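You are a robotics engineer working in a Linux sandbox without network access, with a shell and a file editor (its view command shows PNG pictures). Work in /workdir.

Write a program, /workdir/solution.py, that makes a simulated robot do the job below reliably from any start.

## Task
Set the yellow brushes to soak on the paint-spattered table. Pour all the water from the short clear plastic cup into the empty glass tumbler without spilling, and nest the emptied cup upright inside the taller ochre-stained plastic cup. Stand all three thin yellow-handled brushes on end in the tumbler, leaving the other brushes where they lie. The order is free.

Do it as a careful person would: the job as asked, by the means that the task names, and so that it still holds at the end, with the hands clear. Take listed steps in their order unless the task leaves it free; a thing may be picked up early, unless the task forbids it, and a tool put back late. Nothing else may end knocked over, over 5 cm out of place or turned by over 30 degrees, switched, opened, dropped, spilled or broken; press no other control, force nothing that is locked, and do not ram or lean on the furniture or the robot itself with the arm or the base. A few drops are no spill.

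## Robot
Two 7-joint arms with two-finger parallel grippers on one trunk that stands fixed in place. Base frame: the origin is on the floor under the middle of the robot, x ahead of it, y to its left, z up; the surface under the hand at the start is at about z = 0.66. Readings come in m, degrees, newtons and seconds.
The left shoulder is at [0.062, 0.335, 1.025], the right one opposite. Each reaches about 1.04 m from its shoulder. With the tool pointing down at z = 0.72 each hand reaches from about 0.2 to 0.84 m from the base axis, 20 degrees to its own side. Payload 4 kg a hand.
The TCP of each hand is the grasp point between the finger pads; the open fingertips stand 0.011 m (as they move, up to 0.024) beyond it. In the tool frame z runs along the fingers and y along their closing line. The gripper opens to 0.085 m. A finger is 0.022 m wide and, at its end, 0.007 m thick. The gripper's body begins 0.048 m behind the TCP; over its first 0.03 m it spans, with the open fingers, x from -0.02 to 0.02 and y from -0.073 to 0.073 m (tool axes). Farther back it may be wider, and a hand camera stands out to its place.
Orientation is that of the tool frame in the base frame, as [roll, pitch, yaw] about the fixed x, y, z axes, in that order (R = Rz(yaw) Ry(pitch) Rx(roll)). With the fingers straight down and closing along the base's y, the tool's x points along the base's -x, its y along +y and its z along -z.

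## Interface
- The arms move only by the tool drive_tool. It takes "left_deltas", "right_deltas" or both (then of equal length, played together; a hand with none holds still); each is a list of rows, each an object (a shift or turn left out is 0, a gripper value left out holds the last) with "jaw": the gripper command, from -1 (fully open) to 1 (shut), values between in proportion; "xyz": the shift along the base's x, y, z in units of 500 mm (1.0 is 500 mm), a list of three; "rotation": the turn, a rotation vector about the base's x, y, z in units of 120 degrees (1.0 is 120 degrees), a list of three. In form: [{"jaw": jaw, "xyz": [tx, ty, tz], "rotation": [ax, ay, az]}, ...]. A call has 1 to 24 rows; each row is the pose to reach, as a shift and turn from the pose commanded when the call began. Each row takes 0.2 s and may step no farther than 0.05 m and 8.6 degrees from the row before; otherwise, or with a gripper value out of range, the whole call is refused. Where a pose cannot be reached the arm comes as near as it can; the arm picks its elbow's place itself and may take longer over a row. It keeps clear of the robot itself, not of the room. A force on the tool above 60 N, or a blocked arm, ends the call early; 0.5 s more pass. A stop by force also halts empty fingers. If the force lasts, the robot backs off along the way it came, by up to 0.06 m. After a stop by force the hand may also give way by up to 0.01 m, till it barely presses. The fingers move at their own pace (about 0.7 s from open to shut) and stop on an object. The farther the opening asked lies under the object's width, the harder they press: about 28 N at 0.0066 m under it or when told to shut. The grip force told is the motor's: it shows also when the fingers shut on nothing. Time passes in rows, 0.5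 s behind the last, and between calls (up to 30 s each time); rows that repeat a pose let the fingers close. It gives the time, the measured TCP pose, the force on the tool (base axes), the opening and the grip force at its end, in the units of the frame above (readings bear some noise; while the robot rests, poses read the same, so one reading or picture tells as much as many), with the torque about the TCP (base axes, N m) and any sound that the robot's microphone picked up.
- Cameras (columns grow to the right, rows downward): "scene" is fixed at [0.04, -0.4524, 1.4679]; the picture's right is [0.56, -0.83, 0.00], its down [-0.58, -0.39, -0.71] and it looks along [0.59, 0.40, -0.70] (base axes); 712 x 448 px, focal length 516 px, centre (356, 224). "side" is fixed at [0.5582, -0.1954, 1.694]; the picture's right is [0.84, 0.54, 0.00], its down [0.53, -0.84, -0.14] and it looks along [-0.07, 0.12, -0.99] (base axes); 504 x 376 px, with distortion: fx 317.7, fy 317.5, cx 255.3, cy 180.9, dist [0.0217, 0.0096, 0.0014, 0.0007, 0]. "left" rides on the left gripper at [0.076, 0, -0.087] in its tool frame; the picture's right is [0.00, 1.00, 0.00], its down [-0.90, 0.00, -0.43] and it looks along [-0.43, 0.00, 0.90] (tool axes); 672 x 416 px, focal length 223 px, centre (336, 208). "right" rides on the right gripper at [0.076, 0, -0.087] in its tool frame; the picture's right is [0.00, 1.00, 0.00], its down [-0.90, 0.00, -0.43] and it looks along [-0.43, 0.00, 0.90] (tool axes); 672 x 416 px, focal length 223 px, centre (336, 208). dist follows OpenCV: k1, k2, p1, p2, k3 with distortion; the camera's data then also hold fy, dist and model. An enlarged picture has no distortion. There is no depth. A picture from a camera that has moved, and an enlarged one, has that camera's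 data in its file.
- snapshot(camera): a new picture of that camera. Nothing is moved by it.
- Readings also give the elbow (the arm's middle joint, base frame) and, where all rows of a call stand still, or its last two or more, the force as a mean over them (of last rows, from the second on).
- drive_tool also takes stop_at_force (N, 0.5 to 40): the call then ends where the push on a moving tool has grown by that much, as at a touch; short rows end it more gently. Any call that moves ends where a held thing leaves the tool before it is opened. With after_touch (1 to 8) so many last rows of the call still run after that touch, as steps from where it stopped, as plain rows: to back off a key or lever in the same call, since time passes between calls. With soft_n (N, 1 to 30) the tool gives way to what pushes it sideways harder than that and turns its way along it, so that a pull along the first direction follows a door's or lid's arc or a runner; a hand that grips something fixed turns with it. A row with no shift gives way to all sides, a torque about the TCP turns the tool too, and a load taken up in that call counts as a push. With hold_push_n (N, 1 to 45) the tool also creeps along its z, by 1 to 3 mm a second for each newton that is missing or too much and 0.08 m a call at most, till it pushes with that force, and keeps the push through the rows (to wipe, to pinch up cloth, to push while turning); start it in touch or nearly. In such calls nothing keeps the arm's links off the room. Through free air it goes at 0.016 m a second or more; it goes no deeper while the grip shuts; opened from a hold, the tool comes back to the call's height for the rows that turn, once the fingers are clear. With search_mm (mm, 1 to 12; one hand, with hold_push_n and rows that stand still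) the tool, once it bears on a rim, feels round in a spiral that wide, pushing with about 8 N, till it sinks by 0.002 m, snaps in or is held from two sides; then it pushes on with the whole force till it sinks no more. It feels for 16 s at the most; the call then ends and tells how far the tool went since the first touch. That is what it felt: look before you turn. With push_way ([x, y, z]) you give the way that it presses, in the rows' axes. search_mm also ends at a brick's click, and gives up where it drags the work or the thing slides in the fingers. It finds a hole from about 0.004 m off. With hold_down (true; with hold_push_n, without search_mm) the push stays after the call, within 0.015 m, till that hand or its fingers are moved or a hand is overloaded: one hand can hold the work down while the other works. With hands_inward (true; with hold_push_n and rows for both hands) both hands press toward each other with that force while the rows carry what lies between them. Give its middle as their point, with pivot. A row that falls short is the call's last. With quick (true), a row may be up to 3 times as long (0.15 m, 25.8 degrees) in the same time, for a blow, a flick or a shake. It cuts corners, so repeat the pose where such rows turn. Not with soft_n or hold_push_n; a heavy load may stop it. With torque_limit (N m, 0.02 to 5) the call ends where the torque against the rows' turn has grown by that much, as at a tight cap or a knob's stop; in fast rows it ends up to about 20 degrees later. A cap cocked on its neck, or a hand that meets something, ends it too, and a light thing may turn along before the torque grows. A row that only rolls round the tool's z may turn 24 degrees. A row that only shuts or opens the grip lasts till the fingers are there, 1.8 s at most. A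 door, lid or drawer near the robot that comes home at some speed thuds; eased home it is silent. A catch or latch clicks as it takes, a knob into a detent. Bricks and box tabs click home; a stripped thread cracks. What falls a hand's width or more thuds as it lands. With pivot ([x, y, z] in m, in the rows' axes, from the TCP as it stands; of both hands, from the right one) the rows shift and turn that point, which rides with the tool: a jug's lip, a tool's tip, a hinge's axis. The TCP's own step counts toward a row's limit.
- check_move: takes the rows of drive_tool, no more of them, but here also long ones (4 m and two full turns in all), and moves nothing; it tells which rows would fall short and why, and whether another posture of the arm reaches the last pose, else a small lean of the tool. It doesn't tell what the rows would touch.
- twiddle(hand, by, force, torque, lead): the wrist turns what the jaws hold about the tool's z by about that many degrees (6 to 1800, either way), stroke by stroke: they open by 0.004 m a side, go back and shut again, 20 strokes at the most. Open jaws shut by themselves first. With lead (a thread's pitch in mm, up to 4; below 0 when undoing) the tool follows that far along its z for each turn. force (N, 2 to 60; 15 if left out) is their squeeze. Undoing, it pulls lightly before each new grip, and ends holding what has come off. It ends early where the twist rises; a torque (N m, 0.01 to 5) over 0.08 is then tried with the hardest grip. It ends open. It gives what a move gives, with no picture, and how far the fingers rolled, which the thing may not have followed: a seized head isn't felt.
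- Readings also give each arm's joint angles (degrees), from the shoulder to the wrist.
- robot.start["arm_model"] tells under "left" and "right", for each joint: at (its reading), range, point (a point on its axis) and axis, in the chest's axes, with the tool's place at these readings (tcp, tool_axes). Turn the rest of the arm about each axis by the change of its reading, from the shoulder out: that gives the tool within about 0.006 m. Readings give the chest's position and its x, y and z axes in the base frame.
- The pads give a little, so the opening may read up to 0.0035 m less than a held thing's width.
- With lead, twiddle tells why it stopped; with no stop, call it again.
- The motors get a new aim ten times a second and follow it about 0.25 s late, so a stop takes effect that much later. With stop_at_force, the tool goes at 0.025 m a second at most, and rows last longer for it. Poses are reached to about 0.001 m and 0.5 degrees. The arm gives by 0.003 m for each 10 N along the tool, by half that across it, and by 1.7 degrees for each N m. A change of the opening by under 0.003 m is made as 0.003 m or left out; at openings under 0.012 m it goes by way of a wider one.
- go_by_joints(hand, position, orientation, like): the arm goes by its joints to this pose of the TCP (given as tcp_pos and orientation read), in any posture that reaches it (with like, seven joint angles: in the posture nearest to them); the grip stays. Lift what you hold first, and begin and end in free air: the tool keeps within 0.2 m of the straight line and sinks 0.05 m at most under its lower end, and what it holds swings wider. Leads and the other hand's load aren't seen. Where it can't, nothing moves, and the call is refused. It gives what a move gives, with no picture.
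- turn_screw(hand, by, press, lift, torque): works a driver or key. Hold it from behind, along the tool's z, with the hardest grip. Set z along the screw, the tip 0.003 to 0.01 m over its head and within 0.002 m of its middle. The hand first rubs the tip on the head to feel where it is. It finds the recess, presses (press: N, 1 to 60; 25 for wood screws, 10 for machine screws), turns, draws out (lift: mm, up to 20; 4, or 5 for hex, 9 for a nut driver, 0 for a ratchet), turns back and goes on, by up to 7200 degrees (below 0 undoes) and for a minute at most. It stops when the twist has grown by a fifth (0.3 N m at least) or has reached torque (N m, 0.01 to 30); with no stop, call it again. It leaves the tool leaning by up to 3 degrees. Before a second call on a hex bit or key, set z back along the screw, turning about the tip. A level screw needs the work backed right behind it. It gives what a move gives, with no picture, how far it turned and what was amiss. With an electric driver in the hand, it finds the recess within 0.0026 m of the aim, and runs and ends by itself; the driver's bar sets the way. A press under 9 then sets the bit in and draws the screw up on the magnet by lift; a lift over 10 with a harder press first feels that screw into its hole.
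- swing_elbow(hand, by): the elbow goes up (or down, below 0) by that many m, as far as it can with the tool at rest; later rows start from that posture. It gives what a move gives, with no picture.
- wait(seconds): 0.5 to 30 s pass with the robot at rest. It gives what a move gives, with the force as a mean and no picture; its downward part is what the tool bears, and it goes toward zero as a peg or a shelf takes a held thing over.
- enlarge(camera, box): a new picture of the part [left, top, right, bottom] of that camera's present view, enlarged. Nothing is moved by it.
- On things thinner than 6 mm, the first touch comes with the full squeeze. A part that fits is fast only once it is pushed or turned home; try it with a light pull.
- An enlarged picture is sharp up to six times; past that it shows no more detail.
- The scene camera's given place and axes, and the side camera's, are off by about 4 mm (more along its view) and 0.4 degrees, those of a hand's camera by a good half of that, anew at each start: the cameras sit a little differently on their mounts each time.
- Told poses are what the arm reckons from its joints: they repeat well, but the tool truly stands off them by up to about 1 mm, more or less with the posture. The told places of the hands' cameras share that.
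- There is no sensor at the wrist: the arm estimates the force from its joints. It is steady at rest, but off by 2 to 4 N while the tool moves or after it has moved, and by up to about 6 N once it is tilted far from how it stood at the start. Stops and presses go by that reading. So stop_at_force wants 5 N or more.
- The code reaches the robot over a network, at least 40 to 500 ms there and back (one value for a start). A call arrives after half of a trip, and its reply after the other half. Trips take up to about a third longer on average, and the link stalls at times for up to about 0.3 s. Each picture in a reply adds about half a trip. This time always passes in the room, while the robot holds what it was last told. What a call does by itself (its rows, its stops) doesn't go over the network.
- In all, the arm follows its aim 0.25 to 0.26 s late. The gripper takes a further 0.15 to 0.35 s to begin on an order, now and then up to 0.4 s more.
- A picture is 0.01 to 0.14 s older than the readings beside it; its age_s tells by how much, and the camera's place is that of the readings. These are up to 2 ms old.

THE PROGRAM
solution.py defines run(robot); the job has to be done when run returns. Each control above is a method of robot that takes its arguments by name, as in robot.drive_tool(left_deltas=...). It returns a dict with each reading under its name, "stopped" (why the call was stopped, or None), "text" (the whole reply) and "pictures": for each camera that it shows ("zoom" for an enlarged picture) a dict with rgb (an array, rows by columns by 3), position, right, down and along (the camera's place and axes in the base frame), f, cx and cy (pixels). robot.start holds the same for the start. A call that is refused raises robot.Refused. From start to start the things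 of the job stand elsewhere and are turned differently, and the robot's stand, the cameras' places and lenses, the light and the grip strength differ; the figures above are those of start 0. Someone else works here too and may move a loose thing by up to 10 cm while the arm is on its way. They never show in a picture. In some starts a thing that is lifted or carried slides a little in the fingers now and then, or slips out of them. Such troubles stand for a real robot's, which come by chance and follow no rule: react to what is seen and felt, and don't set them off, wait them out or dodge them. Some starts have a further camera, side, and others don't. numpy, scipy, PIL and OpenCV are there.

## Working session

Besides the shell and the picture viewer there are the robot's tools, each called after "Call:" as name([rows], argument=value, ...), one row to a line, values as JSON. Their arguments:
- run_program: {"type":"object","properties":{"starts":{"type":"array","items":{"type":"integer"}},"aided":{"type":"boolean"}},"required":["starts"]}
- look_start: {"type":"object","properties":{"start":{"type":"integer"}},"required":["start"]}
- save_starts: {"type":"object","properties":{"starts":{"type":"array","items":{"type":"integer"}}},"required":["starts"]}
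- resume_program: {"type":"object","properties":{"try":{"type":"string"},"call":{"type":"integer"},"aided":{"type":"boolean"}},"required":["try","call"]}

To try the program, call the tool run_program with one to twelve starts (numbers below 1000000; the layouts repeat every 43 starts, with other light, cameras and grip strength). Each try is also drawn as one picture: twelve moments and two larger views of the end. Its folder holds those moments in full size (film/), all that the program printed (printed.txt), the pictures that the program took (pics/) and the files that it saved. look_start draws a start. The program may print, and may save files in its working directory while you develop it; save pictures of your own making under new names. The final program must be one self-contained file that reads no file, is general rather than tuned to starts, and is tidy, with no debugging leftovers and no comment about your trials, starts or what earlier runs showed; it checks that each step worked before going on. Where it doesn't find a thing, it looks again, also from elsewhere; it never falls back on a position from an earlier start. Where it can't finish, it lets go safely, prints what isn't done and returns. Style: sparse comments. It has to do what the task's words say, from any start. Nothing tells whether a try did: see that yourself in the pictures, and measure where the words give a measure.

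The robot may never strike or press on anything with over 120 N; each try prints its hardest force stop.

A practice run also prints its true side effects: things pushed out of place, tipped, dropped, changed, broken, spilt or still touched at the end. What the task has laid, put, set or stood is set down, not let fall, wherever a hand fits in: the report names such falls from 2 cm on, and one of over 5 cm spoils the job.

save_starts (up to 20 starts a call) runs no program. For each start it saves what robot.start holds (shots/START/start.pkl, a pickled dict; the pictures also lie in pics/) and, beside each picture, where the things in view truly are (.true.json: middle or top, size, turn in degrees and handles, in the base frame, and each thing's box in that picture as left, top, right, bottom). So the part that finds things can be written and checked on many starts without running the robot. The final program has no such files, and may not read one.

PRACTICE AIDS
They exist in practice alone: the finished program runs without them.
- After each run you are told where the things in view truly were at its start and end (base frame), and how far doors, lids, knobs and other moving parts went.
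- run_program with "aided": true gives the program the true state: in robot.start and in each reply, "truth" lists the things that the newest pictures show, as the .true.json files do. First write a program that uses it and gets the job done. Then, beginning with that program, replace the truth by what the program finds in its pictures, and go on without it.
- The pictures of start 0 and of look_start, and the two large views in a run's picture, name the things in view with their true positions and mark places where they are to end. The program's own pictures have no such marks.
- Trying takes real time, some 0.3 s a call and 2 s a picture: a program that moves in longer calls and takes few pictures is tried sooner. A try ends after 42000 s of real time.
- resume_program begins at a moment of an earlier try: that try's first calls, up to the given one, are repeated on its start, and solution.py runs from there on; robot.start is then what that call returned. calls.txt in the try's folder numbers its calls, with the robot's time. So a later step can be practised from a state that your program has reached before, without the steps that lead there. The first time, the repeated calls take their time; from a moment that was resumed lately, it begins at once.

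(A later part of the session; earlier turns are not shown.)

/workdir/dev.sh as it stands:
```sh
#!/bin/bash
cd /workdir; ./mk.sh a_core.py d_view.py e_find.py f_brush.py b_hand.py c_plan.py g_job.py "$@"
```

```bash
cd /workdir && cat src/d_view.py src/e_find.py src/f_brush.py; cat src/z_dev.py; cat sm.py
```

```text
# ---------------------------------------------------------------- pictures

class View:
    """A picture and its camera. White is the mean colour of the table top, as that camera sees it."""

    def __init__(self, picture, mount=np.eye(4), white=None):
        self.rgb, self.white = np.asarray(picture["rgb"], np.float32), white
        self.grey = np.log(self.rgb.mean(2) + 12)
        axes = np.array([picture[name] for name in ("right", "down", "along")]).T
        self.frame = pose(picture["position"], axes) @ mount
        self.focal, self.centre = picture["f"], np.array([picture["cx"], picture["cy"]])

    def local(self, points):
        return (points - self.frame[:3, 3]) @ self.frame[:3, :3]

    def pixels(self, points):
        local = self.local(points)
        return self.centre + self.focal * local[..., :2] / np.maximum(local[..., 2:], 1e-3)

    def sees(self, points):
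        pixels = self.pixels(points)
        return ((pixels > 0) & (pixels < self.grey.shape[::-1])).all(-1)

    def shows(self, points):
        """Whether all the points are in the picture, and not behind the camera's own hand."""
        x, y, z = self.local(points).T
        return (self.sees(points) & (y < 0.05 * z + 0.5 * np.maximum(0, np.abs(x) - 0.2 * z))).all()

    def sample(self, image, points):
        return lookup(image, self.pixels(points))

    def tracer(self, point, width=0.002):
        """Gives a function that rates curves near the point, from 1 on a thin bright line to -1 on a dark one."""
        sigma = max(0.8, 0.45 * width * self.scale(point))
        smooth = blur(self.grey, sigma)
        xx, xy, yy = (cv2.Sobel(smooth, -1, *order) * sigma ** 2 / 4 for order in ((2, 0), (1, 1), (0, 2)))
        ridges = np.dstack([xx - yy, 2 * xy, xx + yy])
        ridges /= np.linalg.norm(ridges, axis=2, keepdims=True) + 0.03
        ridges[[0, -1]] = ridges[:, [0, -1]] = 0

        def rate(curves):
            pixels = self.pixels(curves).astype(np.float32)
            x, y = np.moveaxis(unit(np.roll(pixels, 1, -2) - np.roll(pixels, -1, -2)), -1, 0)
            a, b, c = np.moveaxis(lookup(ridges, pixels), -1, 0)
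            return (0.7 * (a * (x * x - y * y) + b * 2 * x * y) - 0.3 * c).mean(-1)
        return rate

    def scale(self, point):
        """Pixels to a metre at that point."""
        return self.focal / max(self.local(point)[2], 0.02)


def lookup(image, pixels):
    """The image's values at these pixels. Past its border the border's values go on."""
    rows = (pixels - 0.5).astype(np.float32).reshape(-1, pixels.shape[-2], 2)
    values = [cv2.remap(image, part, None, cv2.INTER_LINEAR, borderMode=cv2.BORDER_REPLICATE)
              for part in np.array_split(rows, len(rows) // 30000 + 1)]
    return np.concatenate(values).reshape(pixels.shape[:-1] + image.shape[2:])


def blur(image, sigma):
    return cv2.GaussianBlur(image, (0, 0), max(sigma, 0.1))


def grid(frame, xs, ys, z):
    """Points (len(xs), len(ys), 3) of a level patch in that frame."""
    return carry(frame, np.stack(np.broadcast_arrays(xs[:, None], ys, z), -1))


def peak(values):
    return np.unravel_index(np.argmax(values), values.shape)


def level(point, angle):
    return pose([point[0], point[1], 0], turn(UP, angle))


def find_table(views):
    """Rough frame at the table's free corner. The top is spattered, and two views agree at its height."""
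    cell = 0.004
    points = grid(np.eye(4), np.arange(0, 1.05, cell), np.arange(-0.7, 0.7, cell), TABLE_Z)
    seen = [ndimage.binary_erosion(view.sees(points), iterations=3) for view in views]
    flats = [view.sample(blur(view.grey, 0.6), points) for view in views]
    a, b = [(blur(flat, 0.8) - blur(flat, 3)) * mask for flat, mask in zip(flats, seen)]
    b = max((np.roll(b, by, (0, 1)) for by in itertools.product(range(-2, 3), repeat=2)), key=lambda c: (a * c).sum())
    agree = blur(a * b, 2.5) / np.sqrt((blur(a * a, 2.5) + 3e-4) * (blur(b * b, 2.5) + 3e-4))
    top = (agree - 0.35) * seen[0] * seen[1]
    for flat, mask in zip(flats, seen):
        busy = np.minimum(*(blur(np.abs(np.gradient(flat, axis=axis)), 1.2) for axis in (0, 1)))
        top += (np.minimum(busy / 0.08, 1) - 0.5) * mask * np.where(seen[0] & seen[1], 0.5, 1.5)
    near = np.arange(-90, 91) * cell
    best = (-np.inf, None)
    for angle in np.radians(range(-45, 180, 2)):
        x, y = np.moveaxis(grid(level((0, 0), -angle), near, near, 0), -1, 0)[:2]
        inside, round_it = [(x > -m) & (x < 0.24) & (y < m) & (y > -0.3) for m in (0, 0.05)]
        fit = cv2.filter2D(top, -1, (2.0 * inside - round_it) / inside.sum(), borderType=cv2.BORDER_CONSTANT)
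        fit[-unit(points[..., :2]) @ heading(angle + np.pi / 2)[:2] < 0.77] = -1
        best = max(best, (fit.max(), level(points[peak(fit)], angle)), key=lambda b: b[0])
    return best[1] if best[0] > 0.5 else None


def trim_table(views, table):
    """Moves the frame onto the two straight edges at which the spatter ends."""
    across, along = np.arange(-0.045, 0.0455, 0.001), np.arange(0.015, 0.3, 0.001)
    step = np.r_[np.ones(12), np.zeros(3), -np.ones(12)] / 12
    fits = []
    for angle in np.radians(np.arange(-6, 6.1, 0.2)):
        frame = table @ level((0, 0), angle)
        ends = []
        for edge in (grid(frame, along, across, TABLE_Z), np.swapaxes(grid(frame, -across, -along, TABLE_Z), 0, 1)):
            score = 0
            for view in views:
                slopes = np.abs(np.gradient(blur(view.sample(view.grey, edge), 0.7)))
                busy, straight = (np.minimum(slopes, 0.05) * view.sees(edge).all(1)[:, None]).mean(1)
                score = score + np.correlate(busy, step) + (straight - busy)[13:-13]
            ends.append(score)
        front, side = (across[13 + np.argmax(end)] for end in ends)
        fits.append((sum(end.max() for end in ends), frame @ level((-side, front), 0)))
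    return max(fits, key=lambda fit: fit[0])[1]


def nudge(values):
    """Poses from rows of a shift and a rotation vector."""
    return pose(values[:, :3], Rotation.from_rotvec(values[:, 3:]).as_matrix())


def ground(frames, rays):
    """Where rays, given in their cameras' frames, meet the table top."""
    rays = np.einsum("nij,nj->ni", frames[:, :3, :3], rays)
    return frames[:, :3, 3] + rays * (TABLE_Z - frames[:, 2, 3:]) / rays[:, 2:]


def calibrate(views, cameras, table):
    """Corrections for the mounts of two cameras that make all their views agree on the spatter."""
    half, play = 20, 15
    points = grid(table, np.arange(-0.015, 0.38, 0.001), np.arange(-0.35, 0.015, 0.001), TABLE_Z)
    flats = [view.sample(blur(view.grey, 0.5), points) for view in views]
    flats = [blur(flat, 1.2) - blur(flat, 6) for flat in flats]
    seen = [ndimage.minimum_filter(view.sees(points), 2 * half) for view in views]
    wide = half + play
    spots = list(itertools.product(*(range(wide, size - wide, 2 * half) for size in points.shape[:2])))
    which, rays = [], []
    for (a, b), (i, j) in itertools.product(itertools.combinations(range(len(views)), 2), spots):
        if seen[a][i, j] and seen[b][i, j]:
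            fit = cv2.matchTemplate(flats[b][i - wide:i + wide + 1, j - wide:j + wide + 1],
                                    flats[a][i - half:i + half + 1, j - half:j + half + 1], cv2.TM_CCOEFF_NORMED)
            if fit.max() > 0.6:
                which.append((a, b))
                twins = points[i, j], points[tuple(np.add(peak(fit), (i - play, j - play)))]
                rays.append([views[k].local(p) for p, k in zip(twins, (a, b))])
    if len(which) < 20:
        return None
    which, rays = np.array(which), np.array(rays)
    spread = np.tile(np.repeat([0.0025, 0.0045], 3), 2)

    def misfit(values):
        mounts = nudge((values * spread).reshape(2, 6))
        frames = np.array([view.frame @ mounts[camera] for view, camera in zip(views, cameras)])
        apart = (ground(frames[which[:, 0]], rays[:, 0]) - ground(frames[which[:, 1]], rays[:, 1]))[:, :2] / 0.0015
        return np.r_[0.4 * (apart / (1 + (apart ** 2).sum(1, keepdims=True)) ** 0.25).ravel(), values]
    return nudge((optimize.least_squares(misfit, np.zeros(12)).x * spread).reshape(2, 6))


# ---------------------------------------------------------------- vessels

def circle(radius, count=64):
    angles = np.arange(count) * 2 * np.pi / count
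    return radius * np.c_[np.cos(angles), np.sin(angles), np.zeros(count)]


def rim_rater(view, near, size):
    """Gives a function that rates places for the foot of a plastic cup, by its white rim."""
    rate = view.tracer(near + size[2] * UP)
    return lambda feet: rate(feet[:, None] + circle(size[1] - 0.001) + (size[2] - 0.0005) * UP)


def tumbler_rater(view, near, size):
    """The same for the tumbler: a dark rim, and a body that is hazier than the spatter round it."""
    foot, rim, height = size
    rate = view.tracer(near + height * UP)
    kernel = np.ones((round(0.002 * view.scale(near + height / 2 * UP)) | 1,) * 2, np.uint8)
    darkest = blur(cv2.erode(blur(view.grey, 0.7), kernel), 0.7)
    side, arc = np.linspace(0.05, 0.95, 16), np.linspace(-1.4, 1.4, 12)
    angles = np.r_[np.full(16, np.pi / 2), np.full(16, -np.pi / 2), arc, arc + np.pi]
    shares = np.r_[side, side, np.full(12, 0.02), np.ones(12)]

    def outline(frames, grown):
        radii = foot + shares * (rim - foot) + grown - 0.0015
        points = np.c_[radii * np.cos(angles), radii * np.sin(angles), shares * height]
        return view.sample(darkest, carry(frames, points))

    def rate_feet(feet):
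        x, y, _ = (view.frame[:3, 3] - feet).T
        frames = pose(feet, turn(UP, np.arctan2(y, x)))
        haze = [np.tanh((outline(frames, -by) - outline(frames, by)) / 0.3).mean(1) for by in (0.002, 0.004)]
        return np.mean(haze, 0) - rate(feet[:, None] + circle(rim - 0.0015, 48) + height * UP)
    return rate_feet


def around(point, reach, step=0.002):
    steps = np.arange(-round(reach / step), round(reach / step) + 1) * step
    return point + grid(np.eye(4), steps, steps, 0).reshape(-1, 3)


def best_place(raters, places):
    """The place at or close to one of these with the best mean rating, and that rating."""
    def rate(feet):
        return np.mean([rater(feet) for rater in raters], axis=0)
    ratings = np.concatenate([rate(part) for part in np.array_split(places, len(places) // 4000 + 1)])
    places = np.concatenate([around(place, 0.0015, 0.0005) for place in places[np.argsort(ratings)[-30:]]])
    ratings = rate(places)
    return places[np.argmax(ratings)], ratings.max()


def search(score, spread):
    """The values with the best score, about as far from zero as spread, and that score."""
    random = np.random.default_rng(0)
    values = spread * random.normal(size=(20000, len(spread))) * random.uniform(0.1, 1.5, (20000, 1))
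    for shrink in (0.25, 0.12, 0.06, 0.03, 0.015):
        best = values[np.argsort(score(values))[-40:]]
        values = np.vstack([best, np.repeat(best, 30, 0) + shrink * spread * random.normal(size=(1200, len(spread)))])
    scores = score(values)
    return values[np.argmax(scores)], scores.max()


def fit_held_cup(view, tool, held, slide):
    """The tool's pose in the frame of the pinched cup, and the rating of the cup's rim there.
    From the pinch as it was planned the cup can swivel, and sink by up to slide."""
    grip = pose([PINCH_RADIUS, 0, CUP[2] - 0.008], np.eye(3))
    frame = tool @ np.linalg.inv(held) @ grip
    rim = carry(np.linalg.inv(grip), circle(CUP[1] - 0.001) + (CUP[2] - 0.0005) * UP)
    rate = view.tracer(frame[:3, 3], 0.0025)
    spread = np.array([0.0012, 0.0015, 0.009, 0.12, 0.025, 0.005])

    def score(values):
        excess = np.abs(values[:, 2] - np.clip(values[:, 2], -slide, 0.002))
        return rate(carry(frame @ nudge(values), rim)) - 0.003 * ((values / spread) ** 2).sum(1) - 100 * excess
    values, rating = search(score, spread)
    return grip @ np.linalg.inv(frame @ nudge(values[None])[0]) @ tool, rating


# ---------------------------------------------------------------- brushes

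def tint(view, points):
    return np.log(view.sample(view.rgb, points) / view.white + 0.06)


def yellowness(view, points):
    """From 0 to 1: how much the colour at these points is that of the handles."""
    r, g, b = np.moveaxis(tint(view, points), -1, 0)
    return np.clip((g - b - 0.25) / 0.35, 0, 1) * np.clip((0.28 - np.abs(r - g - 0.05)) / 0.1, 0, 1) * view.sees(points)


def stripe(view, frames, along):
    """How much the x axes of these frames look like a handle, at the given distances along them."""
    across = np.array([-0.0045, -0.001, 0, 0.001, 0.0045])
    points = carry(frames, grid(np.eye(4), along, across, 0).reshape(-1, 3))
    yellow = yellowness(view, points).reshape(points.shape[:-2] + (len(along), 5))
    return yellow[..., 1:4].mean(-1) - 0.55 * yellow[..., [0, 4]].min(-1)


def trace_handle(view, frame, near, far):
    """Moves the frame's x axis onto the handle that lies close to it from near to far. Also rates it."""
    steps = np.array([(0, shift, 0, 0, 0, angle) for shift in np.linspace(-0.005, 0.005, 21)
                      for angle in np.radians(np.linspace(-3, 3, 21))])
    middle = level(((near + far) / 2, 0), 0)
    ratings = stripe(view, frame @ middle @ nudge(steps), np.arange(near, far, 0.002) - middle[0, 3]).mean(1)
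    best = np.average(steps, 0, np.exp((ratings - ratings.max()) / 0.03))
    return frame @ middle @ nudge(best[None])[0] @ np.linalg.inv(middle), ratings.max()


def handle_ends(view, frame, inside):
    """Where the handle that covers this distance along the frame's x axis begins and ends."""
    steps = np.arange(0, 0.25, 0.001)
    gains = [np.cumsum(stripe(view, frame, inside + way * steps) - 0.42) for way in (-1, 1)]
    return inside - steps[np.argmax(gains[0])], inside + steps[np.argmax(gains[1])]


def headedness(view, end):
    """Rates an end of a handle, out of which the frame's x axis points, as the one with the head:
    it is the thicker one, and a plain grey ferrule and dark bristles follow it."""
    along = np.arange(-0.025, 0.04, 0.001)
    colour = tint(view, grid(end, along, np.array([-0.0007, 0, 0.0007]), 0)).mean(1)
    colour -= np.median(colour[:22, :2])
    ferrule, bristles = colour[27:51] - (-0.2, -0.15, -0.08), colour[55:64] + 0.8
    flaws = [(np.abs(ferrule).mean(1), 0.5), (2 * ferrule.std(1), 0.4), (0.5 * np.abs(bristles).mean(1), 0.35),
             (2 * np.abs(ferrule[3:] - ferrule[:-3]).mean(1), 0.6)]
    width = np.median(yellowness(view, grid(end, along[5:23], np.linspace(-0.003, 0.003, 25), 0)), 0).mean()
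    return width - sum(np.minimum(flaw, most).mean() for flaw, most in flaws)


def find_brushes(view, table):
    """The yellow brushes that lie on the table, as (frame at the tip, length), the plainest first."""
    middle = table @ pose([0.23, -0.17, TABLE_Z + BRUSH_RADIUS], np.eye(3))
    steps = np.arange(-0.33, 0.33, 0.001)
    yellow = yellowness(view, grid(middle, steps, steps, 0)).astype(np.float32)
    yellow[np.abs(steps) > 0.27], yellow[:, np.abs(steps) > 0.195] = 0, 0
    spots = []
    for degrees in range(180):
        turned = cv2.warpAffine(yellow, cv2.getRotationMatrix2D((330, 330), -degrees, 1), yellow.shape)
        ridge = cv2.blur(turned, (3, 1)) - 0.55 * np.minimum(np.roll(turned, 5, 1), np.roll(turned, -5, 1))
        fit = cv2.blur(ridge, (1, 100))
        for i, j in zip(*np.nonzero((fit > 0.4) & (fit == cv2.dilate(fit, np.ones((61, 9)))))):
            spots.append((fit[i, j], middle @ level((0, 0), np.radians(degrees)) @ level((steps[i], steps[j]), 0)))
    brushes = []
    for _, frame in sorted(spots, key=lambda spot: -spot[0]):
        points = carry(frame, np.linspace([-0.05, 0, 0], [0.05, 0, 0], 10))
        if any(np.sum(rod(*brush_ends(*brush), 0.006)(points) < 0) > 3 for brush in brushes):
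            continue
        near, far = -0.05, 0.05
        for _ in range(2):
            frame, rating = trace_handle(view, frame, min(near, -0.04), max(far, 0.04))
            near, far = handle_ends(view, frame, 0)
            if rating < 0.5:
                break
        if rating > 0.5 and 0.09 < far - near < 0.26:
            if headedness(view, frame @ level((far, 0), 0)) > headedness(view, frame @ level((near, 0), np.pi)):
                frame, near, far = frame @ level((0, 0), np.pi), -far, -near
            brushes.append((frame @ level((near - HEAD, 0), 0), far - near + HEAD))
    return [(frame, length) for frame, length in brushes
            if view.shows(carry(frame, np.linspace([HEAD - 0.02, 0, 0], [length + 0.005, 0, 0], 10)))]


def brush_ends(frame, length):
    return frame[:3, 3], frame[:3, 3] + length * frame[:3, 0]


def rises_from(tumbler, view, frame, length):
    """Whether a brush that seems to lie on the table points at the tumbler's floor, from its mouth or beyond."""
    mouth = ground(view.frame[None], view.local(tumbler + GLASS[2] * UP)[None])[0]
    tip, butt = brush_ends(frame, length)
    behind = rod(tip, butt, 0.05)(mouth) < 0 or ((tip + butt) / 2 - mouth) @ (mouth - tumbler) > 0
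    return behind and abs((tumbler - tip) @ frame[:3, 1]) < 0.04


def count_standing(top, side, tumbler):
    """How many handles rise from the tumbler's floor and lean on its rim. Two may lie side by side."""
    tips = around(tumbler + GLASS_FLOOR * UP, 0.028, 0.007)
    tips = tips[np.linalg.norm(tips - tumbler, axis=1) < 0.031]
    rests = tumbler + GLASS[2] * UP + np.vstack([circle(radius, 240) for radius in (0.021, 0.025, 0.029)])
    handles = tips[:, None, None] + unit(rests - tips[:, None])[:, :, None] * np.linspace(0.105, 0.155, 16)[:, None]
    handles = handles.reshape(-1, 16, 3)
    ratings = yellowness(top, handles).mean(1) * (yellowness(side, handles).mean(1) > 0.5)
    lines = top.pixels(handles[np.argsort(-ratings)[:np.sum(ratings > 0.75)]]) / top.scale(tumbler + 0.13 * UP)
    count = 0
    while len(lines):
        x, y = unit(lines[0, -1] - lines[0, 0])
        offsets = (lines[:, 8] - lines[0, 8]) @ [y, -x]
        bundle = np.abs(offsets) < 0.0075
        count += np.searchsorted([0.0015, 0.006], np.ptp(offsets[bundle]))
        lines = lines[~bundle]
    return count


import pickle,sys,traceback,time as _time
TXT=[];LOG=[];ST={'n':0,'truth':[],'job':None}
def say(*a): TXT.append(('%.0f '%max(ST['job'].hand.reply['t'],ST['job'].watcher.reply['t']) if ST['job'] else '')+' '.join(str(x) for x in a).replace('np.float64',''))
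def _things(r):
    t=r.get('truth',[]); return t['things'] if isinstance(t,dict) else t
def _stack():
    f=sys._getframe(2);o=[]
    while f:
        if f.f_code.co_name in vars(Job) :o.append(f.f_code.co_name)
        f=f.f_back
    return [x for x in o if x not in('raters','persist')]
class _Robot:
    def __init__(s,r):s.r=r;s.start=r.start;s.Refused=r.Refused
    def __getattr__(s,n):
        def call(**k):
            try:r=getattr(s.r,n)(**k)
            except s.Refused as e: say('REFUSED',n,str(e)[:150]);raise
            if r.get('pictures'):ST['truth']+=[t for t in _things(r) if t not in ST['truth']]
            if n=='check_move' and 'short' in r['text']:say('REFUSED check',_stack()[:1],r['text'][-170:])
            if n=='enlarge':ST['tiles'].append(r['pictures']['zoom'])
            if r.get('stopped') and 'stop_at_force' not in k:say('STOP',n,r['stopped'][:120])
            return r
        return call
_read=Hand.read
def read(self,reply):self.reply=reply;return _read(self,reply)
Hand.read=read
_look=Hand.look
def look(self,points,zoom=4):
    ST['truth']=[];ST['tiles']=[];v=_look(self,points,zoom);j=ST['job']
    drift=max(np.abs(np.array(t['position'])-ST['tiles'][0]['position']).max() for t in ST['tiles'])
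    if drift>0.0004:say('DRIFT',drift)
    LOG.append(dict(tag=_stack(),t=j.hand.reply['t'],hand=self.name,png=cv2.imencode('.png',v.rgb.astype(np.uint8))[1],frame=v.frame.copy(),focal=v.focal,centre=v.centre,white=v.white,truth=ST['truth'],pose=j.hand.pose,opening=j.hand.opening,table=j.table,places=dict(j.places),held=j.held,standing=list(j.standing),tiles=len(ST['tiles'])))
    return v
Hand.look=look
def _near(p,names):
    T=[t for e in LOG[-2:] for t in e['truth'] if t['name'] in names]
    return min([round(1000*float(np.linalg.norm(np.array(t['centre'][:2])-p[:2])),1) for t in T]+[999])
def _wrap(name,show):
    f=globals()[name]
    def g(*a):
        r=f(*a);say(name,'<'.join(_stack()[:2]),show(r,*a));return r
    globals()[name]=g
_wrap('best_place',lambda r,ra,pl:'n%d q%.2f err %s'%(len(pl),r[1],_near(r[0],('plastic water cup','brush glass','ochre-stained cup'))))
_wrap('fit_held_cup',lambda r,v,tool,h,s:'q%.2f w%.4f sunk %.1f err %s'%(r[1],ST['job'].hand.opening,1000*(fingertips(r[0])-fingertips(h)),_near(carry(tool@np.linalg.inv(r[0]),0.039*UP[None])[0],('plastic water cup',))))
_wrap('find_brushes',lambda r,v,t:[(round(l,3),_near(F[:3,3]+l/2*F[:3,0],('fine brush',))) for F,l in r])
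_wrap('count_standing',lambda r,v,w,t:r)
_cb=Job.confirm_brush
def cb(self,frame,reach,end):
    r=_cb(self,frame,reach,end);LOG[-1]['args']=(frame,reach,end);say('confirm %.3f %.3f'%(end,reach),r is not None and (1000*(np.linalg.inv(frame)@r@[reach,0,0,1])[1]).round(1));return r
cb.__name__='confirm_brush';Job.confirm_brush=cb
_init=Job.__init__
def init(self,robot):_init(self,robot);ST['job']=self
Job.__init__=init
_begin=Hand.begin
def begin(self,opts,*a):
    t=_time.process_time();k=_begin(self,opts,*a);say('begin',self.name,_stack()[:1],len(opts),'cost %.2f (min %.2f)'%(k[1],min(o[1] for o in opts)),np.degrees(self.q).round().astype(int).tolist(),'%.1fs'%(_time.process_time()-t));return k
Hand.begin=begin
_drive=Hand.drive
def drive(self,path,*a,**k):
    r=_drive(self,path,*a,**k);a,b=gap(self.pose,np.reshape(path,(-1,4,4))[-1])
    if not r and (np.linalg.norm(a)>0.003 or np.linalg.norm(b)>0.026):say('SHORT',_stack()[:1],(1000*a).round(1),np.degrees(b).round(1),np.degrees(self.q).round())
    return r
Hand.drive=drive
_print=print
def print(*a):say(*a);_print(*a)
_run=run
def run(robot):
    try:_run(_Robot(robot))
    except Exception as e: say(traceback.format_exc());_print('EXC',repr(e))
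    pickle.dump(LOG,open('log.pkl','wb'));open('say.txt','w').write('\n'.join(TXT)+'\n')
import sys,re,glob,collections,numpy as np
for d in sorted(glob.glob('runs/%s_*'%sys.argv[1]),key=lambda d:int(d.split('start')[1])):
    T=open(d+'/say.txt').read().replace('np.float32','').split('\n');q=collections.defaultdict(list);ex=[];mv=[]
    for i,l in enumerate(T):
        m=re.search(r'best_place (\w+)<(\w+) n(\d+) q([-\d.]+) err ([\d.]+)',l)
        if m:
            k=m[1][:4]+'<'+m[2][:5]
            if m[1]=='has_moved':
                if int(m[3])>100:
                    m0=re.search(r'q([-\d.]+)',T[i-1]);mv.append(float(m[4])-float(m0[1]));continue
            q[k].append((float(m[4]),float(m[5])))
        m=re.search(r'fit_held_cup .* q([-\d.]+) w([\d.]+) sunk ([-\d.]+) err ([\d.]+)',l)
        if m:q['held'].append((float(m[1]),float(m[4])));q['sunk'].append((float(m[2])*1000,float(m[3])))
        if re.search('Trying|Stopped|Not done|REFUSED|STOP|SHORT|DRIFT|Error|False',l):ex.append(l[:110])
    print(d[5:],' '.join('%s %.2f/%.0f'%(k,min(a for a,b in v),max([b for a,b in v if b<900]+[-1])) for k,v in q.items()),'mv %.2f'%max(mv+[0]),'cnt',re.findall(r'count_standing \S+ (\d+)',' '.join(T)))
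    for l in ex:print('     ',l)
```

```bash
cd /workdir && ./dev.sh z_dev.py && grep -c "" solution.py && grep -n -i "fake" solution.py | head -3; ls runs | tail -5; df -h /workdir | tail -1
```

```text
1442
031_start46
032_start107
033_start107
034_start107
034_start89
/dev/vda        252G  9.0G   73G  11% /
```

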